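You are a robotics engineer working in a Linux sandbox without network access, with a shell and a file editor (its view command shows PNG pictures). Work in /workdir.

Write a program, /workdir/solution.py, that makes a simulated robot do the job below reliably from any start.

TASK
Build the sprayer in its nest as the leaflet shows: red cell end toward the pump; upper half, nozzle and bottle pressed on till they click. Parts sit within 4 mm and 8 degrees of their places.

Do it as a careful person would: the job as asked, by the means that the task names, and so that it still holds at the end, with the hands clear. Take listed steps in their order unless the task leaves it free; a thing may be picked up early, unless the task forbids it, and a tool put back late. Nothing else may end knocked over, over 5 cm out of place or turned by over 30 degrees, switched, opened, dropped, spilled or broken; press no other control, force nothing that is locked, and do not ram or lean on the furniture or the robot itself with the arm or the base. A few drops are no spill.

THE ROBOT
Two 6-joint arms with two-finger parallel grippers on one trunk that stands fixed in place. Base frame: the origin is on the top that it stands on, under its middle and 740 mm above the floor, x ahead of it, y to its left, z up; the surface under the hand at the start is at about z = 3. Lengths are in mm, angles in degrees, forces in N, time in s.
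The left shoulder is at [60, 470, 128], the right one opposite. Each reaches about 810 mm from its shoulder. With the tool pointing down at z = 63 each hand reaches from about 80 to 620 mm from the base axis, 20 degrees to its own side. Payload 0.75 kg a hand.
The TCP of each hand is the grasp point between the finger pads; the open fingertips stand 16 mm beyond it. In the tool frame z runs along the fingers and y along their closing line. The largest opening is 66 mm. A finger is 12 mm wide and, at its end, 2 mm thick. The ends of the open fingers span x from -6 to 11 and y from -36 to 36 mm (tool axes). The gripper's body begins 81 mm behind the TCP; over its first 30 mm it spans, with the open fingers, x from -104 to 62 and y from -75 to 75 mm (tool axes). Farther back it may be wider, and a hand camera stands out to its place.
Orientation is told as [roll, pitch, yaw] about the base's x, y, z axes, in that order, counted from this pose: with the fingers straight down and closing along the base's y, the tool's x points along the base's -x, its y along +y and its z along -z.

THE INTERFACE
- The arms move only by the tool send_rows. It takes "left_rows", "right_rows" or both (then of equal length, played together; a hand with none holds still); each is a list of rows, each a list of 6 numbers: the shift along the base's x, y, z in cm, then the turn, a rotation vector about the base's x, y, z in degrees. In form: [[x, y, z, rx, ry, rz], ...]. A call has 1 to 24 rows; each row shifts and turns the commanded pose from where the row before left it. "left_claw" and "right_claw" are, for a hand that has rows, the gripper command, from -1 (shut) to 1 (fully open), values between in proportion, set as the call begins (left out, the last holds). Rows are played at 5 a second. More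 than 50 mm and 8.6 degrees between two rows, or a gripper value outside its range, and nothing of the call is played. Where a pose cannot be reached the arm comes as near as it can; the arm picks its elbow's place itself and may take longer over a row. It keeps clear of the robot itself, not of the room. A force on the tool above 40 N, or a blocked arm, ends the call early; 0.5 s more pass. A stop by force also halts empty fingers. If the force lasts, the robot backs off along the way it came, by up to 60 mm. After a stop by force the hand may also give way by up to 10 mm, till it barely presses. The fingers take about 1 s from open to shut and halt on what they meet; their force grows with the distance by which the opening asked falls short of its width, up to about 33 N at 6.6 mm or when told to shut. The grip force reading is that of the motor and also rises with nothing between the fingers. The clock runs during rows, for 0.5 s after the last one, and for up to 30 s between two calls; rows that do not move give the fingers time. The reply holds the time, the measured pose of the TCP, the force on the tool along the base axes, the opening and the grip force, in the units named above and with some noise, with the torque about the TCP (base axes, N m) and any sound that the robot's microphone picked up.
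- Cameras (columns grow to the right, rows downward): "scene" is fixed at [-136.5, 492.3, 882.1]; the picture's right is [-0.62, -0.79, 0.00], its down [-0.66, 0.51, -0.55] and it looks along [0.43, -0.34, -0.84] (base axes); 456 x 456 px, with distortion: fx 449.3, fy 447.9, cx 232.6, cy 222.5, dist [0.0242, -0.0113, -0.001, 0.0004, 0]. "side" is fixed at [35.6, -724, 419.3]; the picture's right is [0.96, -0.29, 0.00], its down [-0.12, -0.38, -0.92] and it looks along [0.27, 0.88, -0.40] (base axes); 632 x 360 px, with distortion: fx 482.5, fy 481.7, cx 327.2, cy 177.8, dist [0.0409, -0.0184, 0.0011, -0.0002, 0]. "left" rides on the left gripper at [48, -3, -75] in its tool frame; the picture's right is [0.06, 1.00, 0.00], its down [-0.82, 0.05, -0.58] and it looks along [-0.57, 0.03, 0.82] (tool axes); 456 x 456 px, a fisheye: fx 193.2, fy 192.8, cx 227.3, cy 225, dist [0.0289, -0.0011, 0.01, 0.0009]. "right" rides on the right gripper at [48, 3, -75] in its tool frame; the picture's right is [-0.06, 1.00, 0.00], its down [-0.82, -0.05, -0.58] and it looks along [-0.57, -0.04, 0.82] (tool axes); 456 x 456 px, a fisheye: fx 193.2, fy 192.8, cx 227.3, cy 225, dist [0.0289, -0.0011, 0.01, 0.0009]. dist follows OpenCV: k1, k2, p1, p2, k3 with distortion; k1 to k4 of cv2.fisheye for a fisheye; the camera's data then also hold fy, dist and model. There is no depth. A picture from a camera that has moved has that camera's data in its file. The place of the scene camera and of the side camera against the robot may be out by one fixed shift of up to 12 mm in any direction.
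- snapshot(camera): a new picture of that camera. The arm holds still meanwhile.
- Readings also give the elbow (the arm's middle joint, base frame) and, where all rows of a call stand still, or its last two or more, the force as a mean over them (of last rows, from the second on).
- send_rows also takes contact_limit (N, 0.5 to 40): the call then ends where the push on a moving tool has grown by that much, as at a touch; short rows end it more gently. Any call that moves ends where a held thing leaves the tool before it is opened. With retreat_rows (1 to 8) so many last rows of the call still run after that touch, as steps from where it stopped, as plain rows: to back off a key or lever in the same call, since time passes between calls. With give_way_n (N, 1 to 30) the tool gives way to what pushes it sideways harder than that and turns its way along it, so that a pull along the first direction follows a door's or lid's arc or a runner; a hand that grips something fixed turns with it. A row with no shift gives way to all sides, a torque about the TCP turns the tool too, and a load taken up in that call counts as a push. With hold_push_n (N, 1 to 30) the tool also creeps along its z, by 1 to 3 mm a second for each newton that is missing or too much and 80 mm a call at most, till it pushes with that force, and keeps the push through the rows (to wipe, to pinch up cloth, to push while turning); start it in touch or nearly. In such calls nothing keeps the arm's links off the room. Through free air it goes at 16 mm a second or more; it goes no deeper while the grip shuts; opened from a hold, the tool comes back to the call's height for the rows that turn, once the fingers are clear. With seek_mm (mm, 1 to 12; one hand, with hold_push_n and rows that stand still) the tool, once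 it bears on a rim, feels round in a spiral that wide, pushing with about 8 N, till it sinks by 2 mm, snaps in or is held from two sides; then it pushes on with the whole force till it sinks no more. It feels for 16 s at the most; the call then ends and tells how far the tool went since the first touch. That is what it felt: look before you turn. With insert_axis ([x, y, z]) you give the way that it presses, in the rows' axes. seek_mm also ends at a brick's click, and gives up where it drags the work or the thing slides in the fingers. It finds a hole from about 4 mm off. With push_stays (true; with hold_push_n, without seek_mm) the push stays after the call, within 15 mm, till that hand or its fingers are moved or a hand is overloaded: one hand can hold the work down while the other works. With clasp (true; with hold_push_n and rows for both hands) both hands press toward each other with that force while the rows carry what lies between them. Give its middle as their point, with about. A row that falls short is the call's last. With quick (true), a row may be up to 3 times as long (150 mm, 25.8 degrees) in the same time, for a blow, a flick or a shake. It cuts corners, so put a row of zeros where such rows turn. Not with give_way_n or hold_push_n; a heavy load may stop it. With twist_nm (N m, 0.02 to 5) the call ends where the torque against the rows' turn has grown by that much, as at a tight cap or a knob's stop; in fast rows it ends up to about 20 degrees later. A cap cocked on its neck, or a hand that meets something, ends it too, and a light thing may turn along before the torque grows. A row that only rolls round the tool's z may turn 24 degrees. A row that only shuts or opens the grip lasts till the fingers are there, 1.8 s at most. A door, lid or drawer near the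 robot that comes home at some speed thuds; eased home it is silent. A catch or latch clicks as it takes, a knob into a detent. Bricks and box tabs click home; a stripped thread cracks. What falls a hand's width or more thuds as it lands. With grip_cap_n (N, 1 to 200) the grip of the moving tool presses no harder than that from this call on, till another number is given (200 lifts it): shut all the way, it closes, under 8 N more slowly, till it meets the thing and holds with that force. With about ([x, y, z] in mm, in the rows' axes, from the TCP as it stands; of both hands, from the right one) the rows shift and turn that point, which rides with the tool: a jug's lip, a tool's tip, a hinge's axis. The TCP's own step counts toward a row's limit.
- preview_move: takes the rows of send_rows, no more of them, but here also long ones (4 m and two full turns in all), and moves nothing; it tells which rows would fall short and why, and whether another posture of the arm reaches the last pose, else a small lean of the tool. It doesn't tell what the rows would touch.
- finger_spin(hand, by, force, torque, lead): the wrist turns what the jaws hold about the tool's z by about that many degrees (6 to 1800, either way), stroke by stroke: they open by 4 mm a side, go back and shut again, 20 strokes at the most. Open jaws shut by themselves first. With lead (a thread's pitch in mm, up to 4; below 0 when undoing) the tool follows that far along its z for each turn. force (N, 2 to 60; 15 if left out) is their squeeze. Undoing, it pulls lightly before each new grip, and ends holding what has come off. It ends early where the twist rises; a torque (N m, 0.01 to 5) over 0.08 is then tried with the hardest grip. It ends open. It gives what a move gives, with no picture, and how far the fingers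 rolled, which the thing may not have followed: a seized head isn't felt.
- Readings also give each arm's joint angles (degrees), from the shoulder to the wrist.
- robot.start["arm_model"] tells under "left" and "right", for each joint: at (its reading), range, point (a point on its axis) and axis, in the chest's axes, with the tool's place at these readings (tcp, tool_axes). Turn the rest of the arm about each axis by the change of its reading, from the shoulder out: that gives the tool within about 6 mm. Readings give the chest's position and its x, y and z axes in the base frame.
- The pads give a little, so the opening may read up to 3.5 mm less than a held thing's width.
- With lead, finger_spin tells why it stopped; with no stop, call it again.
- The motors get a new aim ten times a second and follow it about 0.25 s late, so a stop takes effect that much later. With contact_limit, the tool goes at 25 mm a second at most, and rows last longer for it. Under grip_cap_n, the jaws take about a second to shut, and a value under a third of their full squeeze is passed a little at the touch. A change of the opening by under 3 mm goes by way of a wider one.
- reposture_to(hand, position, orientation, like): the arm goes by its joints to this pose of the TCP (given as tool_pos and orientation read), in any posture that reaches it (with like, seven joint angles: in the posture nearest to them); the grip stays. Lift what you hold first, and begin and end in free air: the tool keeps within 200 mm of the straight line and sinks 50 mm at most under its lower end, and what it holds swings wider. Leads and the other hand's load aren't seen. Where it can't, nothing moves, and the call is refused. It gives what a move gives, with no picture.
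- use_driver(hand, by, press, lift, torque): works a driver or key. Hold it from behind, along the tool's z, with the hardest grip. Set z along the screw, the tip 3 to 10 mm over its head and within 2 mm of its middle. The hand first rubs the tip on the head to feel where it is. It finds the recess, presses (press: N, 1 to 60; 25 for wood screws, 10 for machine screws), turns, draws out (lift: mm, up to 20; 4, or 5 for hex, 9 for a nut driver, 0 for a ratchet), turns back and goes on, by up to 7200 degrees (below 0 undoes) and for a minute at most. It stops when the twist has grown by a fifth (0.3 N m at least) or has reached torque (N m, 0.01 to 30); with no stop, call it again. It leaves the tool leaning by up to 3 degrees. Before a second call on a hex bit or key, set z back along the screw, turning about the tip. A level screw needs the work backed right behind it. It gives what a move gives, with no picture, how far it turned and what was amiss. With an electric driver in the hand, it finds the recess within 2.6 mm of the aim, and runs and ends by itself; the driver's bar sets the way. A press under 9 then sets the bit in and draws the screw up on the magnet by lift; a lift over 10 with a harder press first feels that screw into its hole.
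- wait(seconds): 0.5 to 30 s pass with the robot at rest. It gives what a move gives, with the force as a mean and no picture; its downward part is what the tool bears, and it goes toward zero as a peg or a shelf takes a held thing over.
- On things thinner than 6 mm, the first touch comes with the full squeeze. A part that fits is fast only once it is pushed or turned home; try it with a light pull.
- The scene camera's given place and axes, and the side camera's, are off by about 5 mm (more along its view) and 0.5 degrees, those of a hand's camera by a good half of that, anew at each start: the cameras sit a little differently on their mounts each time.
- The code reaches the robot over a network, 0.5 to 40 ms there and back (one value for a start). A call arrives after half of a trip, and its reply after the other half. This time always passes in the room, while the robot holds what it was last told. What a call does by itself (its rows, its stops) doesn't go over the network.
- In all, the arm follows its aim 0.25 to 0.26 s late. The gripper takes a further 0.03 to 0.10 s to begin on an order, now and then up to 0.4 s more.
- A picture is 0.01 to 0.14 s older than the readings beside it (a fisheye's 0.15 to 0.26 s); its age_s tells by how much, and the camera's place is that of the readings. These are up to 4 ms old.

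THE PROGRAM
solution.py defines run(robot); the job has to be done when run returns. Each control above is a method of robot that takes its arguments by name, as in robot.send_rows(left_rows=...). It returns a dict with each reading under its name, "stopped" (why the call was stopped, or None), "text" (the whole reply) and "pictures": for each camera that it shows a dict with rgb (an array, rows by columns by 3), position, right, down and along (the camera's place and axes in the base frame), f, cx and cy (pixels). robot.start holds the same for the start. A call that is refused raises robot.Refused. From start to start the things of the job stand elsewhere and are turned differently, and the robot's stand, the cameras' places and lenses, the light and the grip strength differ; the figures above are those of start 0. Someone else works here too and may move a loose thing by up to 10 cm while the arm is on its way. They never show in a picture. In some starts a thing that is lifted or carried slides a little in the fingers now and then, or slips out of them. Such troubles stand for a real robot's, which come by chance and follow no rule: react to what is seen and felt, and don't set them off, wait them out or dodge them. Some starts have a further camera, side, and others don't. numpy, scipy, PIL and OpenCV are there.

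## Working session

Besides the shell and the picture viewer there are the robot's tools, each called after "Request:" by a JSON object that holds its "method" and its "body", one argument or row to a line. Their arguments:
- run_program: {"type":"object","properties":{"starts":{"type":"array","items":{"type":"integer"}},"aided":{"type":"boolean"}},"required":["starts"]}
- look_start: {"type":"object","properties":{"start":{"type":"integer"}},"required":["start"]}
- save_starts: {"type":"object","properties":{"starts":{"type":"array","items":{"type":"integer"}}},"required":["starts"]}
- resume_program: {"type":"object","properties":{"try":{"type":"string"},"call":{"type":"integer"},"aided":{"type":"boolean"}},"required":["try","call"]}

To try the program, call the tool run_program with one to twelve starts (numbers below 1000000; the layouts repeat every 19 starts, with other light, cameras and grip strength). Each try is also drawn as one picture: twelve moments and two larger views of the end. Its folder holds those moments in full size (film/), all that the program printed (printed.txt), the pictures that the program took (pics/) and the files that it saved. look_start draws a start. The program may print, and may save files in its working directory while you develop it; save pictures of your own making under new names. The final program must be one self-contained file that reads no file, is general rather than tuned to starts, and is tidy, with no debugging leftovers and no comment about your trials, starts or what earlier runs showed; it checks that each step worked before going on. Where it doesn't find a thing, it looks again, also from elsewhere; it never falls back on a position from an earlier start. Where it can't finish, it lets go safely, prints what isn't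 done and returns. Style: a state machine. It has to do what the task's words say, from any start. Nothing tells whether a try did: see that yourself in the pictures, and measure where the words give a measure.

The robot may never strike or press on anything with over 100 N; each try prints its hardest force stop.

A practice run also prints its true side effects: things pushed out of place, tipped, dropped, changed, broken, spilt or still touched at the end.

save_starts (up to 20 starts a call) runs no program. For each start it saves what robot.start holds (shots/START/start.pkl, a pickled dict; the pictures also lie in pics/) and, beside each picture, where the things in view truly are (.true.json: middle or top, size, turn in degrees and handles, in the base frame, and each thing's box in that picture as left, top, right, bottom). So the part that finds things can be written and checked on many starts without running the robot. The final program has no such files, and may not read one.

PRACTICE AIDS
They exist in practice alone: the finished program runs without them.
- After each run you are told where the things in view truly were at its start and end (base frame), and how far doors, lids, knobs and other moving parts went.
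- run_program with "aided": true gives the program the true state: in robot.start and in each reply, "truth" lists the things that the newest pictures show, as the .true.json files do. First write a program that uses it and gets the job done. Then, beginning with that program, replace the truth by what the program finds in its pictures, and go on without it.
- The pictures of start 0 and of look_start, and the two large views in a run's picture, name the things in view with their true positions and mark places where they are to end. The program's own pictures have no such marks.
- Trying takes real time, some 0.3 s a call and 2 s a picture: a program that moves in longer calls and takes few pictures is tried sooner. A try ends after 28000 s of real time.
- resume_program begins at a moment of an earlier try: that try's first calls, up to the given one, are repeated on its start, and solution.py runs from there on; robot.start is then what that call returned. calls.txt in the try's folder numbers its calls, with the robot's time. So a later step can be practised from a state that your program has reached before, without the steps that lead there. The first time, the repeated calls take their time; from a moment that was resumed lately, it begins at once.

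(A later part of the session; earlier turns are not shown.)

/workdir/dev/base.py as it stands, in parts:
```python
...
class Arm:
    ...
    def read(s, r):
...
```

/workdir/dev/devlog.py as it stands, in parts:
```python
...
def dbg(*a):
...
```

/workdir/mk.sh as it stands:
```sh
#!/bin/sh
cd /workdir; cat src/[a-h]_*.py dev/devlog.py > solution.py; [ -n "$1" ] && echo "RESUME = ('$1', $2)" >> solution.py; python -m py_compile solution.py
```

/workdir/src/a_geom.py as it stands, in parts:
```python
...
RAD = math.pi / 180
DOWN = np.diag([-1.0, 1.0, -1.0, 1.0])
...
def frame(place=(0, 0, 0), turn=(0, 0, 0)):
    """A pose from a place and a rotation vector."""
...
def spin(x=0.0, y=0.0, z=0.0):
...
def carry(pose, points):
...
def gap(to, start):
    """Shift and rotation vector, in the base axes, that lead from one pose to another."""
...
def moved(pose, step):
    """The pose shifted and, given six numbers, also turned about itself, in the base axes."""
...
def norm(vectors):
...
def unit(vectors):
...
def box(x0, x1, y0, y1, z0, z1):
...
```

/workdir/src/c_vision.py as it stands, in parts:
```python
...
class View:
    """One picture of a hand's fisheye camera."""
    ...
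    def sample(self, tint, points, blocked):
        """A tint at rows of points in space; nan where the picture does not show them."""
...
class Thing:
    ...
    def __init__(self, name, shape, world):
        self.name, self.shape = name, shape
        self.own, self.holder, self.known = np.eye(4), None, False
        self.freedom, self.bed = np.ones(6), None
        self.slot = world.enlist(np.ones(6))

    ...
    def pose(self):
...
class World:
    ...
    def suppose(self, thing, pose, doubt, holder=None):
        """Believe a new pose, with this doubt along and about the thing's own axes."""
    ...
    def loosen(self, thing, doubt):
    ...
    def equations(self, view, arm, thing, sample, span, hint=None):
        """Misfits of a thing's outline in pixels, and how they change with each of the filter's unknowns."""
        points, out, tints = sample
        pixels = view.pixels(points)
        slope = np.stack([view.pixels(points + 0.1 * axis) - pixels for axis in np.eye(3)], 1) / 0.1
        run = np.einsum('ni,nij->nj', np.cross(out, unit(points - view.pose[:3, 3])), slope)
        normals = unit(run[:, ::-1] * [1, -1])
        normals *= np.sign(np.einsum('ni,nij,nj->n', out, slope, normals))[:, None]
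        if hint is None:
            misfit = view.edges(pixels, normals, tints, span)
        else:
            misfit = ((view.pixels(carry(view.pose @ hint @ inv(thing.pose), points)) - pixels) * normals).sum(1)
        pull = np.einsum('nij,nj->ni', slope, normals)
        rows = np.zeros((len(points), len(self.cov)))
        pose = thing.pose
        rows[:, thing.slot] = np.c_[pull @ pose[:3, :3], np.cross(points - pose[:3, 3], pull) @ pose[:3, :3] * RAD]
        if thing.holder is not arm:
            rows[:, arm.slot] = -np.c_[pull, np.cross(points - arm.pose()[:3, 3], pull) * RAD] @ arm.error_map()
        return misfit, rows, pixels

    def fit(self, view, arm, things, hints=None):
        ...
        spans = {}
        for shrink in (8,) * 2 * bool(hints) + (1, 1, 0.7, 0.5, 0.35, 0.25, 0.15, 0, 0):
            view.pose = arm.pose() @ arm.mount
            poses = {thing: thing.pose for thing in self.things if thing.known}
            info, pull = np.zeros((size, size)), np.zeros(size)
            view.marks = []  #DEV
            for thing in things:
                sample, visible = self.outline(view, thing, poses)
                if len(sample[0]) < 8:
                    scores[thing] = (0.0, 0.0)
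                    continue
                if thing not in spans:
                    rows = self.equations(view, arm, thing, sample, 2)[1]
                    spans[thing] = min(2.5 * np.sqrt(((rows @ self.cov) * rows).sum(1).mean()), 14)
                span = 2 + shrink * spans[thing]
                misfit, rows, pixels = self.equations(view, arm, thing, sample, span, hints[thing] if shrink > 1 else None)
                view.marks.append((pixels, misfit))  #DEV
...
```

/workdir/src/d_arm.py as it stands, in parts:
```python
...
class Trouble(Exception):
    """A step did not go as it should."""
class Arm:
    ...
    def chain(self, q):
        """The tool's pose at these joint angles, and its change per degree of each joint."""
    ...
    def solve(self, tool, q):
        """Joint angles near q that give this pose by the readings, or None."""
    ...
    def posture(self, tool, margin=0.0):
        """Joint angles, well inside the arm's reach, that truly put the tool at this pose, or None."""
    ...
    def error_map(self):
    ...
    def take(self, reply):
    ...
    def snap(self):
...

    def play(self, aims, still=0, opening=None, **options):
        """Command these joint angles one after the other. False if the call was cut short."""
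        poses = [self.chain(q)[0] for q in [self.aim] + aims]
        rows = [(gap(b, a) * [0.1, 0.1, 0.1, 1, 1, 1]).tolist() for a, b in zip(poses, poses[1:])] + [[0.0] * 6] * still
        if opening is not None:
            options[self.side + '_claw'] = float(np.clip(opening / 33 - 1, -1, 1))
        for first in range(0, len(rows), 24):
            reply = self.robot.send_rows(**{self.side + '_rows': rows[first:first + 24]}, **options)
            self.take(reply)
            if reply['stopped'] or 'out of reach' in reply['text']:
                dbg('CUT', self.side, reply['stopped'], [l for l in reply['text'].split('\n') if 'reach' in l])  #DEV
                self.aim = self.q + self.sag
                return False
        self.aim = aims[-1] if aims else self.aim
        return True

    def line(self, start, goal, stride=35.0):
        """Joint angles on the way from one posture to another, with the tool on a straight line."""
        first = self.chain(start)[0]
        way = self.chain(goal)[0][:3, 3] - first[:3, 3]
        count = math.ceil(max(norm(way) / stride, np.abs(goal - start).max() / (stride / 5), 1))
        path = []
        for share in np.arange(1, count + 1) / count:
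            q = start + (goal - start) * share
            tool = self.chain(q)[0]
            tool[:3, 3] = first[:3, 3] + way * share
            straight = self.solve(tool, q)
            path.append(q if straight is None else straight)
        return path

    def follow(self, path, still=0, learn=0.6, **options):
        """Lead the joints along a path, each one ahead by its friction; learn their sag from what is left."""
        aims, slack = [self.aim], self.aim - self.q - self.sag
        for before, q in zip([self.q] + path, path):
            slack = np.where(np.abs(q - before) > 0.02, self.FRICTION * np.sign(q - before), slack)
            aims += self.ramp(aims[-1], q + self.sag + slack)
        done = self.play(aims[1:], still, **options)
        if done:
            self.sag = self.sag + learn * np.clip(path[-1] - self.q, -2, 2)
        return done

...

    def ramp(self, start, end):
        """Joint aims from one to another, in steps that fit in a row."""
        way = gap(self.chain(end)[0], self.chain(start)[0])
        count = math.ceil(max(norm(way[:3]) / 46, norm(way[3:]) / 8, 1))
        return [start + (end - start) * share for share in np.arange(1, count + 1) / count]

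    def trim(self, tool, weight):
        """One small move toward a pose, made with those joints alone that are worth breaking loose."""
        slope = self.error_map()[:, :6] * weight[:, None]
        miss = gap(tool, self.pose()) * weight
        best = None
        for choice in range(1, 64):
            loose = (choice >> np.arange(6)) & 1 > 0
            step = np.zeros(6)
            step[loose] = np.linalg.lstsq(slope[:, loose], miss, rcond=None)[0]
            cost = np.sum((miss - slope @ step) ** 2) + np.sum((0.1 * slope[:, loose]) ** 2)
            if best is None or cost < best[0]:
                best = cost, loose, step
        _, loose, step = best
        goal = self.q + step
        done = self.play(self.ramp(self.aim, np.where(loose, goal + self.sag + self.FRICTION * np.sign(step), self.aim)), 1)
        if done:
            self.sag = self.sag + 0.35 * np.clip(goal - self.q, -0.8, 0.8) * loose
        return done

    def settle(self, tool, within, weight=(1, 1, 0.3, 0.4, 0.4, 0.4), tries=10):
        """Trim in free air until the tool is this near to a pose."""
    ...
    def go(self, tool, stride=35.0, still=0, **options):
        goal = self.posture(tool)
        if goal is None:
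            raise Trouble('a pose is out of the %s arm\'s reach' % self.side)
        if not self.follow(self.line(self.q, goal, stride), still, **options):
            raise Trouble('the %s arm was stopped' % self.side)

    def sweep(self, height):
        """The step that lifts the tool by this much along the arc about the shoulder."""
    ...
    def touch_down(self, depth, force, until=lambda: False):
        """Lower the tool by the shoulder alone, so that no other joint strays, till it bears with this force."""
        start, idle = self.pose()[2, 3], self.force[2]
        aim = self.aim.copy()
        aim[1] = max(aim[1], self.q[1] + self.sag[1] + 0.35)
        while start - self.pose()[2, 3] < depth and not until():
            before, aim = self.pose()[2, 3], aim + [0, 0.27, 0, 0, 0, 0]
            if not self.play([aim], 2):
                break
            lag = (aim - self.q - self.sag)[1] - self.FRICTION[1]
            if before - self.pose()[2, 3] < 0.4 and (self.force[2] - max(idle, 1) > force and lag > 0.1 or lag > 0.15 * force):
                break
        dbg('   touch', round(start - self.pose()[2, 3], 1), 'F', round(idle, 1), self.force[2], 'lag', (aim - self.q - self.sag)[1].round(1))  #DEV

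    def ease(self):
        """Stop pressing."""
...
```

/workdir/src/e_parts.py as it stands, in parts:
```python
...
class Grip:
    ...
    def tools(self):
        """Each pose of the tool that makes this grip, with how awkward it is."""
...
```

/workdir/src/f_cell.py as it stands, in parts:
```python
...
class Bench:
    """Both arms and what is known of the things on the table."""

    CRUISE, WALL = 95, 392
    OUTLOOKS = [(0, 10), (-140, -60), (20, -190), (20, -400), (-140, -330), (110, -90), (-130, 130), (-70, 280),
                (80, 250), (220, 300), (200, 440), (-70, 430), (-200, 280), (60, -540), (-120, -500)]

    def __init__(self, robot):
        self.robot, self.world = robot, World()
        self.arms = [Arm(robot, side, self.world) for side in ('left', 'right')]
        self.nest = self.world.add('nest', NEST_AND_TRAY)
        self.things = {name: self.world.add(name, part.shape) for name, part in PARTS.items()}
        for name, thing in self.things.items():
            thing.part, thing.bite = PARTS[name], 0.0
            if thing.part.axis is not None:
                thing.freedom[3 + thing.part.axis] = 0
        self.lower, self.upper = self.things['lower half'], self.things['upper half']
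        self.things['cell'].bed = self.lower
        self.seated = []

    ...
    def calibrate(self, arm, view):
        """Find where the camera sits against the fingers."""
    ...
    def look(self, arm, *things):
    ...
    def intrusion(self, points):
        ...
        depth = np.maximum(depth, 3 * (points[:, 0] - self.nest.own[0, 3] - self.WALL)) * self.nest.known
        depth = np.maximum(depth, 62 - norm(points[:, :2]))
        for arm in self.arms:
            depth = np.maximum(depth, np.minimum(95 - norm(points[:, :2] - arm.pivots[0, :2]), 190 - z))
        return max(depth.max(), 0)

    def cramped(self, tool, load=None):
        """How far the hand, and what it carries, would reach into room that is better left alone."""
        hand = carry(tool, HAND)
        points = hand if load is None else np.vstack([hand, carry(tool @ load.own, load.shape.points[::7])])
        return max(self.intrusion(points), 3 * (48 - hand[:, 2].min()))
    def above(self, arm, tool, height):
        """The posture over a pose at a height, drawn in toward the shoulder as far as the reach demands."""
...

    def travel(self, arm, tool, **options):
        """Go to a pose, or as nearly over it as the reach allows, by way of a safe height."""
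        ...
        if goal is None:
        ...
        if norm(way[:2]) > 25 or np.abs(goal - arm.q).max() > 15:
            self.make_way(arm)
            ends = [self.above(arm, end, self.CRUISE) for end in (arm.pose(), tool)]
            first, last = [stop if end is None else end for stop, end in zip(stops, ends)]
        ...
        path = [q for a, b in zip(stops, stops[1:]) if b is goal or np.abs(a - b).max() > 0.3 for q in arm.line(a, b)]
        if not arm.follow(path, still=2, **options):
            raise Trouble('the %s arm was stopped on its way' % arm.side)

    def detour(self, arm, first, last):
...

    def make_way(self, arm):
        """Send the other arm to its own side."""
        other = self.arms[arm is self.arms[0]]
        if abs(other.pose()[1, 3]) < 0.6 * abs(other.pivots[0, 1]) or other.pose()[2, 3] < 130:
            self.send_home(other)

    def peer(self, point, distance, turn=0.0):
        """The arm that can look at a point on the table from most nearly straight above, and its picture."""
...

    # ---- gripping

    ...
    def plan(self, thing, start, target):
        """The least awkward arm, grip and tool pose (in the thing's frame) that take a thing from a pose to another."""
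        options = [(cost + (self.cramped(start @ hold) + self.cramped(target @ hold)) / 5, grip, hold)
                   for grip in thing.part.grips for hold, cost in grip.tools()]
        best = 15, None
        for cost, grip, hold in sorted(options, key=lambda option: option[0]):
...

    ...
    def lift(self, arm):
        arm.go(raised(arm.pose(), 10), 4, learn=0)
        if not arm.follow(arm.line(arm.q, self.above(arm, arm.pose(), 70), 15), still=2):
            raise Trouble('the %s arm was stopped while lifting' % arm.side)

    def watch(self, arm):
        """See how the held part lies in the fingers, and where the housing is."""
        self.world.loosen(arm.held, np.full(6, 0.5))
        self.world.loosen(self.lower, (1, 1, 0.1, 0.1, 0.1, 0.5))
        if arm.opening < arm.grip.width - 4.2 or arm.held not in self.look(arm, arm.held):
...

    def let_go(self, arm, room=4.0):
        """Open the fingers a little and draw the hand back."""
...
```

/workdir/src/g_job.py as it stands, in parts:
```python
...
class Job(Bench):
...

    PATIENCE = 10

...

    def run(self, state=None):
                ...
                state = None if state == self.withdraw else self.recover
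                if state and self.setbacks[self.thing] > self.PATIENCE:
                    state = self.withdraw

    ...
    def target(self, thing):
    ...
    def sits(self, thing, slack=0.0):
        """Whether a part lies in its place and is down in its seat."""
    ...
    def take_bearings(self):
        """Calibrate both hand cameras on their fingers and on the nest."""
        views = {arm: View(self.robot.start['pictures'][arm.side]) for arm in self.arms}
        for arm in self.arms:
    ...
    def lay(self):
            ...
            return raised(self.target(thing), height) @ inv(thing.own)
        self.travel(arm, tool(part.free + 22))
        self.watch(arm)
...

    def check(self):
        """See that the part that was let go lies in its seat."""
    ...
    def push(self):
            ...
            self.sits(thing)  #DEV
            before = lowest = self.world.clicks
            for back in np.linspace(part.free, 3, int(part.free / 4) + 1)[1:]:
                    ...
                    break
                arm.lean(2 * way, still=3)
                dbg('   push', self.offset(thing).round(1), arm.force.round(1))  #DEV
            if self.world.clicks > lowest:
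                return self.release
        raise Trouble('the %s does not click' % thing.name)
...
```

```bash
cd /workdir; python - <<'E'
s=open('src/c_vision.py').read()
s=s.replace('''        if thing.holder is not arm:
            rows[:, arm.slot] = -np.c_[pull, np.cross(points - arm.pose()[:3, 3], pull) * RAD] @ arm.error_map()
''','''        for mover, sign in ((arm, -1), (thing.holder, 1)):
            if mover and thing.holder is not arm:
                rows[:, mover.slot] = sign * np.c_[pull, np.cross(points - mover.pose()[:3, 3], pull) * RAD] @ mover.error_map()
''')
s=s.replace("if len(sample[0]) < 8:","if len(sample[0]) < 8 or visible < thing.least:")
s=s.replace("self.freedom, self.bed = np.ones(6), None","self.freedom, self.bed, self.least = np.ones(6), None, 0.0")
open('src/c_vision.py','w').write(s)

s=open('src/d_arm.py').read()
a=s.index("    def play("); b=s.index("    def line(")
s=s[:a]+'''    def sync(self):
        """Make the commanded pose a known one: where the tool is now."""
        tool = self.chain(self.q)[0]
        turn = Rotation.from_matrix((tool @ DOWN)[:3, :3]).as_euler('xyz', degrees=True)
        self.aim = self.q.copy()
        self.take(self.robot.reposture_to(hand=self.side, position=tool[:3, 3].tolist(), orientation=turn.tolist(),
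                                          like=np.insert(self.q, 2, 0).tolist()))

    def play(self, aims, still=0, opening=None):
        """Command these joint angles one after the other, then stand still for some rows."""
        aims = [self.aim] + [q for a, b in zip([self.aim] + aims, aims) for q in self.ramp(a, b)]
        poses = [self.chain(q)[0] for q in aims]
        rows = [(gap(b, a) * [0.1, 0.1, 0.1, 1, 1, 1]).tolist() for a, b in zip(poses, poses[1:])] + [[0.0] * 6] * still
        claw = {} if opening is None else {self.side + '_claw': float(np.clip(opening / 33 - 1, -1, 1))}
        for first in range(0, len(rows), 24):
            reply = self.robot.send_rows(**{self.side + '_rows': rows[first:first + 24]}, **claw)
            self.take(reply)
            if reply['stopped'] or 'out of reach' in reply['text']:
                dbg('CUT', self.side, reply['stopped'], [l for l in reply['text'].split('\\n') if 'reach' in l])  #DEV
                self.sync()
                raise Trouble('the %s arm was stopped: %s' % (self.side, reply['stopped'] or 'out of reach'))
        self.aim = aims[-1]

'''+s[b:]
a=s.index("    def follow("); b=s.index("    def ramp(")
s=s[:a]+'''    def follow(self, path, still=0, learn=0.6, opening=None):
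        """Lead the joints along a path, each one ahead by its friction; learn their sag from what is left."""
        aims, slack = [], self.aim - self.q - self.sag
        for before, q in zip([self.q] + path, path):
            slack = np.where(np.abs(q - before) > 0.02, self.FRICTION * np.sign(q - before), slack)
            aims.append(q + self.sag + slack)
        self.play(aims, still, opening)
        self.sag = self.sag + learn * np.clip(path[-1] - self.q, -2, 2)

    def lean(self, step):
        """Shift the command by a step and leave the rest to the arm's softness: for work in contact."""
        q = self.solve(moved(self.chain(self.aim)[0], step), self.aim)
        self.play([self.aim if q is None else q], 3)

'''+s[b:]
s=s.replace('''        done = self.play(self.ramp(self.aim, np.where(loose, goal + self.sag + self.FRICTION * np.sign(step), self.aim)), 1)
        if done:
            self.sag = self.sag + 0.35 * np.clip(goal - self.q, -0.8, 0.8) * loose
        return done
''','''        self.play([np.where(loose, goal + self.sag + self.FRICTION * np.sign(step), self.aim)], 1)
        self.sag = self.sag + 0.35 * np.clip(goal - self.q, -0.8, 0.8) * loose
''')
s=s.replace('''        if not self.follow(self.line(self.q, goal, stride), still, **options):
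            raise Trouble('the %s arm was stopped' % self.side)''','''        self.follow(self.line(self.q, goal, stride), still, **options)''')
s=s.replace('''            if not self.play([aim], 2):
                break
''','''            self.play([aim], 2)
''')
open('src/d_arm.py','w').write(s)

s=open('src/e_parts.py').read()
a=s.index("HAND = ")
s=s[:a]+'''BODY = [(62, 0), (-104, 0)] + [(x, side * y) for x, y in ((62, 35), (25, 75), (0, 75), (-30, 75), (-104, 40)) for side in (-1, 1)]
HAND = np.vstack([[(x, y, z) for x, y in BODY for z in (-81, -111)], box(-40, 40, -40, 40, -220, -220)])
'''
open('src/e_parts.py','w').write(s)

s=open('src/f_cell.py').read()
s=s.replace("(-140, -60), (20, -190),","(-140, -50), (-160, -190), (20, -190),")
s=s.replace("        self.things['cell'].bed = self.lower\n","        self.things['cell'].bed, self.lower.least = self.lower, 0.12\n")
s=s.replace("        depth = np.maximum(depth, 62 - norm(points[:, :2]))\n","        depth = np.maximum(depth, 5 * (np.where(z < 75, 65, 40) - norm(points[:, :2])))\n")
s=s.replace("    def travel(self, arm, tool, **options):","    def travel(self, arm, tool, opening=None, alone=True):")
s=s.replace("            self.make_way(arm)\n","            if alone:\n                self.make_way(arm)\n")
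s=s.replace('''        if not arm.follow(path, still=2, **options):
            raise Trouble('the %s arm was stopped on its way' % arm.side)
''','''        arm.follow(path, still=2, opening=opening)
''')
s=s.replace('''        if not arm.follow(arm.line(arm.q, self.above(arm, arm.pose(), 70), 15), still=2):
            raise Trouble('the %s arm was stopped while lifting' % arm.side)
''','''        arm.follow(arm.line(arm.q, self.above(arm, arm.pose(), 70), 15), still=2)
''')
s=s.replace('''        other = self.arms[arm is self.arms[0]]
''','''        other = self.mate(arm)
''').replace('''    def make_way(self, arm):''','''    def mate(self, arm):
        return self.arms[arm is self.arms[0]]

    def make_way(self, arm):''')
a=s.index("    def peer("); b=s.index("    # ---- gripping")
s=s[:a]+'''    def outlook(self, arm, point, distance, slant, lean, turn=0.0):
        """The tool pose that has the camera look at a point from its shoulder's side, or None if it can't be taken."""
        out = point[:2] - arm.pivots[0, :2]
        bearing = frame((*point[:2], 10), (0, 0, math.atan2(out[1], out[0]) / RAD + turn))
        tool = bearing @ spin(y=-lean) @ DOWN
        tool[:3, 3] = carry(bearing @ spin(y=-slant), (0, 0, distance)) - tool[:3, :3] @ arm.mount[:3, 3]
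        return tool if tool[2, 3] > 70 and self.cramped(tool) < 5 and arm.posture(tool, 3) is not None else None

    def peer(self, point, distance, turn=0.0):
        """The arm that can look at a point on the table from most nearly straight above, and its picture."""
        options = [(abs(slant) + norm(point[:2] - arm.pivots[0, :2]) / 30, arm, slant)
                   for arm in self.arms for slant in (0, 10, -10, 20, 30, 40, 50)]
        for _, arm, slant in sorted(options, key=lambda option: option[0]):
            tool = self.outlook(arm, point, distance, slant, max(slant - 8, 0), turn)
            if tool is not None:
                self.travel(arm, tool, opening=66)
                return arm, arm.snap()
        return None, None

    def post_lookout(self, arm, housing):
        """Bring the other arm to where it sees the housing from beside this one, and give it; None if it can't."""
        other = self.mate(arm)
        point = carry(housing, (-30, 60 * np.sign(other.pivots[0, 1]), 0))
        for slant, distance in ((32, 210), (38, 230), (45, 250), (50, 300)):
            tool = self.outlook(other, point, distance, slant, slant)
            if tool is not None:
                mine, theirs = [carry(pose, np.vstack([HAND, box(0, 0, -40, 40, 16, 16)])) for pose in (arm.pose(), tool)]
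                across = unit((mine.mean(0) - theirs.mean(0)) * [1, 1, 0])
                if (mine @ across).min() - (theirs @ across).max() > 20:
                    self.travel(other, tool, opening=66, alone=False)
                    return other
        return None

'''+s[b:]
s=s.replace('''        options = [(cost + (self.cramped(start @ hold) + self.cramped(target @ hold)) / 5, grip, hold)
                   for grip in thing.part.grips for hold, cost in grip.tools()]
''','''        options = [(cost + (self.cramped(start @ hold) + self.cramped(target @ hold)) / 4, grip, hold)
                   for grip in thing.part.grips for hold, cost in grip.tools()]
''').replace("best = 15, None","best = 12, None")
a=s.index("    def watch("); b=s.index("    def let_go(")
s=s[:a]+'''    def watch(self, arm, lookout=None):
        """See how the held part lies in the fingers, with the hand's own camera or with the other one."""
        self.world.loosen(arm.held, (0.5, 0.5, 0.5, 1, 1, 0.7) if lookout else np.full(6, 0.5))
        if arm.opening < arm.grip.width - 4.2 or arm.held not in self.look(lookout or arm, arm.held):
            raise Trouble('the %s does not lie in the fingers as it should' % arm.held.name)

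    def jostle(self):
        """Allow for the housing having slid in the nest at a touch."""
        self.world.loosen(self.lower, (1, 1, 0.1, 0.1, 0.1, 0.5))

'''+s[b:]
open('src/f_cell.py','w').write(s)

s=open('src/g_job.py').read()
s=s.replace('''        for arm in self.arms:
            while not self.calibrate(arm, views[arm]):
                arm.go(moved(arm.pose(), (-40, 0, 0)), still=3, opening=66)
                views[arm] = arm.snap()
        for arm in reversed(self.arms):
''','''        for arm in self.arms:
            arm.sync()
            views[arm] = arm.snap()
            while not self.calibrate(arm, views[arm]):
                arm.go(moved(arm.pose(), (-40, 0, 0)), still=3, opening=66)
                views[arm] = arm.snap()
        for arm in reversed(self.arms):
''').replace("views = {arm: View(self.robot.start['pictures'][arm.side]) for arm in self.arms}","views = {}")
a=s.index("        self.travel(arm, tool(part.free + 22))"); b=s.index("    def check(self):")
s=s[:a]+'''        half = thing in (self.lower, self.upper)
        self.travel(arm, tool(part.free + 22))
        lookout = self.post_lookout(arm, self.target(thing)) if half else None
        if lookout:
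            self.world.loosen(thing, np.full(6, 1.5))
        self.watch(arm, lookout)
        arm.go(tool(part.free + 8), 15, still=1)
        weight = (1, 1, 0.25, *[1.3 if half else 0.2] * 3)
        for _ in range(6):
            arm.go(tool(part.free), 10, still=2)
            self.watch(arm, lookout)
            if part.drop:
                arm.settle(tool(part.free), 0.8)
                arm.go(tool(part.drop), 4, still=1, learn=0.3)
                self.let_go(arm, 2.5)
                self.world.suppose(thing, self.target(thing), (2, 2, 2, 2, 2, 3))
                return self.check
            if half:
                arm.settle(tool(part.free), 1.5, weight)
                arm.go(moved(tool(0), arm.sweep(8)), 5, still=2, learn=0.3)
                self.watch(arm, lookout)
            arm.settle(moved(tool(0), arm.sweep(8 if half else 6)), 0.6 if half else 0.45, weight)
            arm.touch_down(13, 5)
            self.jostle()
            self.watch(arm, lookout)
            if self.sits(thing):
                arm.ease()
                self.let_go(arm)
                return self.check
        raise Trouble('the %s does not go down into its seat' % thing.name)

'''+s[b:]
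s=s.replace("self.world.loosen(self.lower, (1, 1, 0.1, 0.1, 0.1, 0.5))","self.jostle()")
s=s.replace("arm.lean(2 * way, still=3)","arm.lean(2 * way)")
s=s.replace('''            if self.world.clicks > lowest:
                return self.release''','''            self.jostle()
            if self.world.clicks > lowest:
                return self.release''')
s=s.replace("before = lowest = self.world.clicks","lowest = self.world.clicks")
s=s.replace("self.setbacks[self.thing] > self.PATIENCE","self.setbacks[self.thing] > self.PATIENCE").replace("PATIENCE = 10","PATIENCE = 3")
open('src/g_job.py','w').write(s)
E
./mk.sh; grep -n "Trouble" src/*.py | wc -l
```

```text
14
```

Request:
{"method": "run_program", "body": {
  "starts": [20,25,22,24],
  "aided": true
}}

```text
start 20: the program ran to its end; ended at 453 s after 429 calls; force stops 0; side effects: none; picture: runs/032_start20/film.png
truly, at the start (base frame, mm): lower housing half middle [142.0, 186.0, 8.0], turned -64.0 degrees; sprayer pump middle [96.0, -175.0, 12.0], turned 114.0 degrees; purple battery cell middle [303.0, -473.0, 7.0], turned -128.0 degrees; flanged bottle collar middle [230.0, -261.0, 20.0], turned -90.0 degrees; black-keyed switch panel middle [395.0, -225.0, 23.0], turned 0.0 degrees; muzzle plate middle [395.0, -301.0, 23.0], turned 0.0 degrees; upper housing half middle [470.0, 398.0, 10.0], turned 76.0 degrees; spray nozzle middle [334.0, -327.0, 15.0], turned 0.0 degrees; sprayer bottle middle [239.0, -322.0, 24.0], turned -90.0 degrees; sprayer leaflet middle [560.0, -91.0, 133.0], turned -92.0 degrees
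truly, at the end (base frame, mm): lower housing half middle [316.0, 240.0, 17.0], turned 179.0 degrees; sprayer pump middle [96.0, -175.0, 12.0], turned 114.0 degrees; purple battery cell middle [303.0, -473.0, 7.0], turned -128.0 degrees; flanged bottle collar middle [230.0, -261.0, 20.0], turned -90.0 degrees; black-keyed switch panel middle [395.0, -225.0, 23.0], turned 0.0 degrees; muzzle plate middle [395.0, -301.0, 23.0], turned 0.0 degrees; upper housing half middle [471.0, 398.0, 10.0], turned 76.0 degrees; spray nozzle middle [334.0, -327.0, 15.0], turned 0.0 degrees; sprayer bottle middle [239.0, -322.0, 24.0], turned -90.0 degrees; sprayer leaflet middle [560.0, -91.0, 133.0], turned -92.0 degrees
Setback: the lower half does not go down into its seat
Setback: the lower half does not go down into its seat
Setback: the lower half does not go down into its seat
Setback: the lower half does not go down into its seat
Not done: lower half, cell, pump, collar, muzzle plate, switch panel, upper half, nozzle, bottle

start 25: the program ran to its end; ended at 460 s after 433 calls; force stops 0; side effects: none; picture: runs/032_start25/film.png
truly, at the start (base frame, mm): lower housing half middle [172.0, 238.0, 8.0], turned -101.0 degrees; sprayer pump middle [142.0, -83.0, 12.0], turned -90.0 degrees; purple battery cell middle [267.0, -75.0, 15.0], turned -67.0 degrees; flanged bottle collar middle [230.0, -261.0, 20.0], turned -90.0 degrees; black-keyed switch panel middle [395.0, -224.0, 23.0], turned 0.0 degrees; muzzle plate middle [395.0, -301.0, 23.0], turned 0.0 degrees; upper housing half middle [493.0, 312.0, 10.0], turned -157.0 degrees; spray nozzle middle [334.0, -327.0, 15.0], turned 0.0 degrees; sprayer bottle middle [239.0, -322.0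, 24.0], turned -90.0 degrees; sprayer leaflet middle [577.0, -99.0, 133.0], turned -91.0 degrees
truly, at the end (base frame, mm): lower housing half middle [308.0, 246.0, 8.0], turned -179.0 degrees; sprayer pump middle [142.0, -83.0, 12.0], turned -90.0 degrees; purple battery cell middle [260.0, -71.0, 15.0], turned -90.0 degrees; flanged bottle collar middle [230.0, -261.0, 20.0], turned -90.0 degrees; black-keyed switch panel middle [395.0, -224.0, 23.0], turned 0.0 degrees; muzzle plate middle [395.0, -301.0, 23.0], turned 0.0 degrees; upper housing half middle [493.0, 312.0, 10.0], turned -157.0 degrees; spray nozzle middle [334.0, -327.0, 15.0], turned 0.0 degrees; sprayer bottle middle [239.0, -322.0, 24.0], turned -90.0 degrees; sprayer leaflet middle [577.0, -99.0, 133.0], turned -91.0 degrees
Setback: the lower half does not go down into its seat
Setback: the lower half does not go down into its seat
Setback: the lower half does not go down into its seat
Setback: the lower half does not go down into its seat
Not done: lower half, cell, pump, collar, muzzle plate, switch panel, upper half, nozzle, bottle

start 22: the program ran to its end; ended at 505 s after 404 calls; force stops 0; side effects: none; picture: runs/032_start22/film.png
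truly, at the start (base frame, mm): lower housing half middle [207.0, 248.0, 8.0], turned -96.0 degrees; sprayer pump middle [154.0, -172.0, 18.0], turned 110.0 degrees; purple battery cell middle [276.0, -406.0, 7.0], turned -86.0 degrees; flanged bottle collar middle [130.0, -261.0, 20.0], turned -90.0 degrees; black-keyed switch panel middle [295.0, -224.0, 23.0], turned 0.0 degrees; muzzle plate middle [295.0, -301.0, 23.0], turned 0.0 degrees; upper housing half middle [448.0, 301.0, 10.0], turned 175.0 degrees; spray nozzle middle [234.0, -327.0, 15.0], turned 0.0 degrees; sprayer bottle middle [139.0, -322.0, 24.0], turned -90.0 degrees; sprayer leaflet middle [468.0, -129.0, 133.0], turned -93.0 degrees
truly, at the end (base frame, mm): lower housing half middle [185.0, -19.0, 18.0], turned -90.0 degrees; sprayer pump middle [244.0, -21.0, 28.0], turned -90.0 degrees; purple battery cell middle [147.0, 61.0, 23.0], turned -91.0 degrees; flanged bottle collar middle [219.0, -77.0, 28.0], turned 90.0 degrees; black-keyed switch panel middle [131.0, -66.0, 25.0], turned -1.0 degrees; muzzle plate middle [244.0, -118.0, 28.0], turned 0.0 degrees; upper housing half middle [448.0, 301.0, 10.0], turned 175.0 degrees; spray nozzle middle [234.0, -327.0, 15.0], turned 0.0 degrees; sprayer bottle middle [139.0, -322.0, 24.0], turned -90.0 degrees; sprayer leaflet middle [468.0, -129.0, 133.0], turned -93.0 degrees
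Setback: the collar is not where it was
Setback: the muzzle plate is not where it was
Setback: the switch panel is not where it was
Setback: a pose is out of the right arm's reach
Setback: the switch panel lies badly in its seat
Setback: the switch panel does not go down into its seat
Not done: switch panel, upper half, nozzle, bottle

start 24: the program ran to its end; ended at 441 s after 395 calls; force stops 0; side effects: none; picture: runs/032_start24/film.png
truly, at the start (base frame, mm): lower housing half middle [367.0, 294.0, 8.0], turned -101.0 degrees; sprayer pump middle [370.0, -22.0, 20.0], turned 140.0 degrees; purple battery cell middle [227.0, -378.0, 7.0], turned 74.0 degrees; flanged bottle collar middle [280.0, -211.0, 20.0], turned -90.0 degrees; black-keyed switch panel middle [445.0, -175.0, 23.0], turned 0.0 degrees; muzzle plate middle [445.0, -251.0, 23.0], turned 0.0 degrees; upper housing half middle [644.0, 303.0, 10.0], turned 29.0 degrees; spray nozzle middle [384.0, -277.0, 15.0], turned 0.0 degrees; sprayer bottle middle [289.0, -272.0, 24.0], turned -90.0 degrees; sprayer leaflet middle [634.0, -70.0, 133.0], turned -90.0 degrees
truly, at the end (base frame, mm): lower housing half middle [333.0, 32.0, 18.0], turned -90.0 degrees; sprayer pump middle [284.0, -35.0, 20.0], turned -90.0 degrees; purple battery cell middle [148.0, -369.0, 7.0], turned 75.0 degrees; flanged bottle collar middle [280.0, -211.0, 20.0], turned -90.0 degrees; black-keyed switch panel middle [445.0, -175.0, 23.0], turned 0.0 degrees; muzzle plate middle [445.0, -251.0, 23.0], turned 0.0 degrees; upper housing half middle [644.0, 303.0, 10.0], turned 29.0 degrees; spray nozzle middle [384.0, -277.0, 15.0], turned 0.0 degrees; sprayer bottle middle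 [289.0, -272.0, 24.0], turned -90.0 degrees
Setback: the lower half does not go down into its seat
Setback: the lower half does not go down into its seat
Setback: the cell is not where it was
Setback: the right arm was stopped: out of reach
Setback: the right arm was stopped: out of reach
Setback: the right arm was stopped: out of reach
Not done: cell, pump, collar, muzzle plate, switch panel, upper half, nozzle, bottle
```

```bash
cd /workdir; ls; ls runs | tail -12; wc -l src/*; cat mk.sh
```

```text
__pycache__
dev
e.py
exp1.py
exp10.py
exp11.py
exp12.py
exp13.py
exp14.py
exp15.py
exp16.py
exp2.py
exp3.py
exp4.py
exp5.py
exp6.py
exp7.py
exp8.py
exp9.py
m_left_0.png
m_left_12.png
m_right_0.png
m_right_12.png
m_scene_0.png
m_scene_12.png
m_side_0.png
m_side_12.png
mask.png
mk.sh
mont.py
pics
runs
shots
solution.py
src
start0
v.png
v2.png
029_start24
029_start25
029_start26
029_start27
029_start28
030_start20
030_start25
031_start25
032_start20
032_start22
032_start24
032_start25
  128 src/a_geom.py
   82 src/b_shapes.py
  251 src/c_vision.py
  232 src/d_arm.py
  109 src/e_parts.py
  346 src/f_cell.py
  343 src/g_job.py
 1491 total
#!/bin/sh
cd /workdir; cat src/[a-h]_*.py dev/devlog.py > solution.py; [ -n "$1" ] && echo "RESUME = ('$1', $2)" >> solution.py; python -m py_compile solution.py
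```

```bash
cd /workdir; cat src/a_geom.py src/b_shapes.py
```

```text
import math

import cv2
import numpy as np
from scipy.spatial import ConvexHull
from scipy.spatial.transform import Rotation

RAD = math.pi / 180
DOWN = np.diag([-1.0, 1.0, -1.0, 1.0])


# ---------------------------------------------------------------- geometry (mm, degrees)

def frame(place=(0, 0, 0), turn=(0, 0, 0)):
    """A pose from a place and a rotation vector."""
    pose = np.eye(4)
    pose[:3, :3] = cv2.Rodrigues(np.asarray(turn, float) * RAD)[0]
    pose[:3, 3] = place
    return pose


def spin(x=0.0, y=0.0, z=0.0):
    return frame(turn=(x, y, z))


def inv(pose):
    back = np.eye(4)
    back[:3, :3] = pose[:3, :3].T
    back[:3, 3] = -pose[:3, :3].T @ pose[:3, 3]
    return back


def carry(pose, points):
    return np.asarray(points, float) @ pose[:3, :3].T + pose[:3, 3]


def gap(to, start):
    """Shift and rotation vector, in the base axes, that lead from one pose to another."""
    turn = Rotation.from_matrix(to[:3, :3] @ start[:3, :3].T).as_rotvec() / RAD
    return np.r_[to[:3, 3] - start[:3, 3], turn]


def moved(pose, step):
    """The pose shifted and, given six numbers, also turned about itself, in the base axes."""
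    new = pose.copy()
    new[:3, 3] += step[:3]
    if len(step) > 3:
        new[:3, :3] = frame(turn=step[3:])[:3, :3] @ pose[:3, :3]
    return new


def raised(pose, height):
    return moved(pose, (0, 0, height))


def norm(vectors):
    return np.linalg.norm(vectors, axis=-1)


def unit(vectors):
    return vectors / np.maximum(norm(vectors), 1e-9)[..., None]


def heading(pose):
    return math.atan2(pose[1, 0], pose[0, 0]) / RAD


def box(x0, x1, y0, y1, z0, z1):
    return np.array([[x, y, z] for x in (x0, x1) for y in (y0, y1) for z in (z0, z1)], float)


def lathe(axis, *rings, centre=(0, 0, 0)):
    """A round body about the x (0) or y (1) axis, from (station, radius) pairs."""
    angle = np.arange(24) * 15 * RAD
    points = np.vstack([np.c_[np.full(24, at), r * np.cos(angle), r * np.sin(angle)] for at, r in rings])
    return (points[:, [1, 0, 2]] if axis else points) + centre


class Shape:
    """A body made of convex solids, each with the tint that sets it off from its background."""

    def __init__(self, *solids):
        self.solids, self.tints = solids, np.array([tint for tint, _ in solids])
        self.points = np.vstack([points for _, points in solids])
        planes, edges, first, count = [], [], [0], 0
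        for number, (_, points) in enumerate(solids):
            hull = ConvexHull(points)
            _, kept, face = np.unique(hull.equations.round(5), axis=0, return_index=True, return_inverse=True)
            face = face.ravel() + first[-1]
            for i, (corners, beside) in enumerate(zip(hull.simplices + count, hull.neighbors)):
                edges += [(corners[k - 1], corners[k - 2], face[i], face[j], number)
                          for k, j in enumerate(beside) if face[i] < face[j]]
            planes.append(hull.equations[kept])
            first.append(first[-1] + len(kept))
            count += len(points)
        self.planes, self.edges, self.first = np.vstack(planes), np.array(edges), first[:-1]

    def outline(self, eye, spacing):
        """Points spread over the solids' outlines as seen from the eye, their outward directions and solids."""
        facing = self.planes[:, :3] @ eye + self.planes[:, 3] > 0
        edges = self.edges[(facing[self.edges[:, 2]] != facing[self.edges[:, 3]]) & (self.tints[self.edges[:, 4]] != '')]
        a, b = self.points[edges[:, 0]], self.points[edges[:, 1]]
        length = norm(unit(b - eye) - unit(a - eye))
        reach = np.r_[0, np.cumsum(length)]
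        along = np.arange(spacing / 2, reach[-1], spacing)
        i = np.searchsorted(reach, along) - 1
        share = (along - reach[i]) / length[i]
        points = a[i] + (b[i] - a[i]) * share[:, None]
        out = unit(np.cross(b[i] - a[i], points - eye))
        bulge = self.planes[edges[i, 2], :3] + self.planes[edges[i, 3], :3]
        return points, out * np.sign((out * bulge).sum(1))[:, None], edges[i, 4]

    def pierced(self, eye, points, margin=0.0):
        """Where the ray to each point enters each solid, as a share of its length; inf where it misses."""
        rate = (points - eye) @ self.planes[:, :3].T
        at = (margin - self.planes[:, 3] - self.planes[:, :3] @ eye) / np.where(np.abs(rate) < 1e-9, 1e-9, rate)
        enter = np.maximum.reduceat(np.where(rate <= -1e-9, at, 0), self.first, axis=1)
        leave = np.minimum.reduceat(np.where(rate > -1e-9, at, np.inf), self.first, axis=1)
        return np.where(enter < leave, enter, np.inf)

    def from_above(self, pose, count=90):
        """The outline of the body in this pose as it shows from straight above: points, outward directions, tints."""
        eye = carry(inv(pose), pose[:3, 3] + [0, 0, 3000])
        points, out, solids = self.outline(eye, np.ptp(self.points, axis=0).max() / 3000 / 40)
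        tints, depth = self.tints[solids], self.pierced(eye, points + out)
        shows = np.flatnonzero(~(((tints[:, None] == self.tints) & np.isfinite(depth)) | (depth < 1)).any(1))
        shows = shows[np.linspace(0, len(shows) - 1, min(count, len(shows))).astype(int)]
        return carry(pose, points[shows]), out[shows] @ pose[:3, :3].T, tints[shows]


# ---------------------------------------------------------------- shapes of the things, in their own frames

def finger_shape(opening):
    """Both fingers in the tool frame: a wedge at the end of each, and an envelope of the rest."""
    tip = [[-1.7, 0.1, 15.4], [7.7, 0.1, 15.4], [-1.7, 2.6, 15.4], [7.7, 2.6, 15.4],
           [-20, 5.2, -35], [15, 5.2, -35], [-20, 24.3, -35], [17.8, 24.3, -35]]
    root = [[-9, 7.5, 0], [10.6, 7.5, 0], [-21, 4, -33], [-32, 4, -70], [25, 4, -70], [-32, 42, -70], [25, 42, -70],
            [18, 28, -33]]
    return Shape(*[(tint, (np.array(points) + [0, opening / 2, 0]) * [1, side, 1]) for side in (-1, 1)
                   for tint, points in (('dark', tip), ('', root), ('', box(-30, 19, 22, 90, -80, -35)))])


def slab(length, width, height, centre=(0, 0, 0)):
    """A grey plate; the skirt leaves out its lower edges, which lie in shade."""
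    x, y = length / 2, width / 2
    return [('grey', box(-x, x, -y, y, 0, height) + centre), ('', box(-x - 2, x + 2, -y - 2, y + 2, 0, 1) + centre)]


def post(x, y, angle):
    """One of the nest's chamfered posts, by the middle of its inner face and the way that it stands off."""
    profile = [(0, 8), (7.1, 8), (7.1, 25.8), (3, 25.8), (0, 22.8)]
    return 'dark', carry(frame((x, y, 0), (0, 0, angle)), [[out, side, z] for out, z in profile for side in (-5.6, 5.6)])


def oval(angles, width, height, power):
    """Points (x, z) on a rounded oval."""
    wave = np.c_[np.cos(angles * RAD), np.sin(angles * RAD)]
    return np.sign(wave) * np.abs(wave) ** (2 / power) * [width, height]


def trough(outer, inner, y0, y1):
    """A thin wall between two (x, z) curves, drawn out along y, as convex strips."""
    return [np.array([[x, y, z] for x, z in np.r_[outer[i:i + 2], inner[i:i + 2]] for y in (y0, y1)])
            for i in range(len(outer) - 1)]


def housing(side, depth, power, profile, *extras):
    """A housing half, below (-1) or above (1) the parting plane: barrel along y, handle toward -x."""
    angles = np.linspace(0, 180, 11)
    solids = trough(oval(angles, 31, depth, power), oval(angles, 28.5, depth - 2.5, power), -99.8, 99.8)
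    angles = np.linspace(0, 180, 7)
    solids += [carry(frame((0, -58.2, 0), (0, 0, 90)), strip)
               for strip in trough(oval(angles, 14, 14, 2), oval(angles, 13, 13, 2), 26, 34.5)]
    outer = np.array([(-30, 88.8), (-85.5, 92.4), (-143.6, 96.4), (-149.4, 95), (-149.8, 31.4), (-145, 20.2),
                      (-136.4, 11.6), (-123.4, 8.1), (-75, 5.1), (-30, 2.2)])
    inner = np.array([(-30, 53), (-61.4, 56.4), (-121, 59.2), (-131.5, 55.5), (-135.2, 39.5), (-131.1, 30.4),
                      (-124, 24), (-110.8, 22), (-75, 20.4), (-30, 18.6)])
    across = unit(outer - inner)
    for i in range(len(outer) - 1):
        solids.append(np.array([[*point, z] for inset, z in profile for k in (i, i + 1)
                                for point in (outer[k] - inset * across[k], inner[k] + inset * across[k])]))
    solids.append(np.array([[x, y, z] for inset, z in profile for x in (-30, inset - 43) for y in (10, 70)]))
    for y, fillet in ((54, -6), (19.2, 7.4)):
        solids.append(np.array([[*point, z] for point in ((-43, y), (-43 - abs(fillet), y), (-43, y + fillet))
                                for _, z in profile[:2]]))
    return Shape(*[('shell', solid * [1, 1, side]) for solid in solids + list(extras)])


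def end_plate(half_thickness):
    rim = oval(np.arange(28) * 360 / 28, 28.1, 16.8, 2.46)
    return 'white', np.array([[x, y, z] for x, z in rim for y in (-half_thickness, half_thickness)])


NEST_AND_TRAY = Shape(*slab(220.4, 240.2, 8), *slab(269.1, 179.3, 6, (20, -245.6, 0)),
                      ('dark', box(-85.6, 8, 64.4, 88, 8, 13.4)), ('dark', box(-66.4, 7.7, 9.3, 15.9, 8, 13.4)),
                      post(90.6, 89.3, 0), post(90.4, -82.1, 0), post(25.8, -86.2, 180),
                      post(-5.9, 2.3, -90), post(-79.9, 98.2, 90), post(-93.2, 59.9, 180))
LOWER = housing(-1, 17.9, 2.5, [(-0.2, 0), (0.1, 1), (5, 13.5)], box(29, 32.6, -11.7, 79.6, 0, 3.4))
UPPER = housing(1, 18.9, 2.74, [(0.2, 0), (0.4, 10.7), (1.5, 12.6)])
CLOSED = Shape(*LOWER.solids, *[(tint, points + [0, 0, 0.8]) for tint, points in UPPER.solids])
CELL = Shape(('cell', lathe(0, (-24.3, 7), (24.3, 7))))
PUMP = Shape(('any', lathe(0, (-30, 11.4), (-29, 12.2), (1, 12.2))), ('white', lathe(0, (1, 12.5), (28.5, 12.5), (29.5, 11.5))),
             ('dark', lathe(0, (20, 12.6), (22, 12.6))))
COLLAR = Shape(('white', lathe(0, (-11.3, 12.2), (11.3, 12.2))), ('white', lathe(0, (-11.3, 13.2), (-8.3, 13.2))),
               ('white', lathe(0, (8.3, 13.2), (11.3, 13.2))))
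MUZZLE = Shape(end_plate(2.4), ('white', lathe(1, (-2.4, 3.9), (-9.7, 3.9), (-10.7, 2.9))))
PANEL = Shape(end_plate(3.0))
NOZZLE = Shape(('blue', lathe(1, (10, 8.45), (-6.7, 8.45), (-9.8, 5.6), (-10.1, 1.5))))
BOTTLE = Shape(('white', lathe(0, (-54.5, 16), (-51, 18), (18.8, 18), (30.4, 9.4))),
               ('white', lathe(0, (30.4, 9.4), (52.3, 9.4), (53.8, 8.2))))
```

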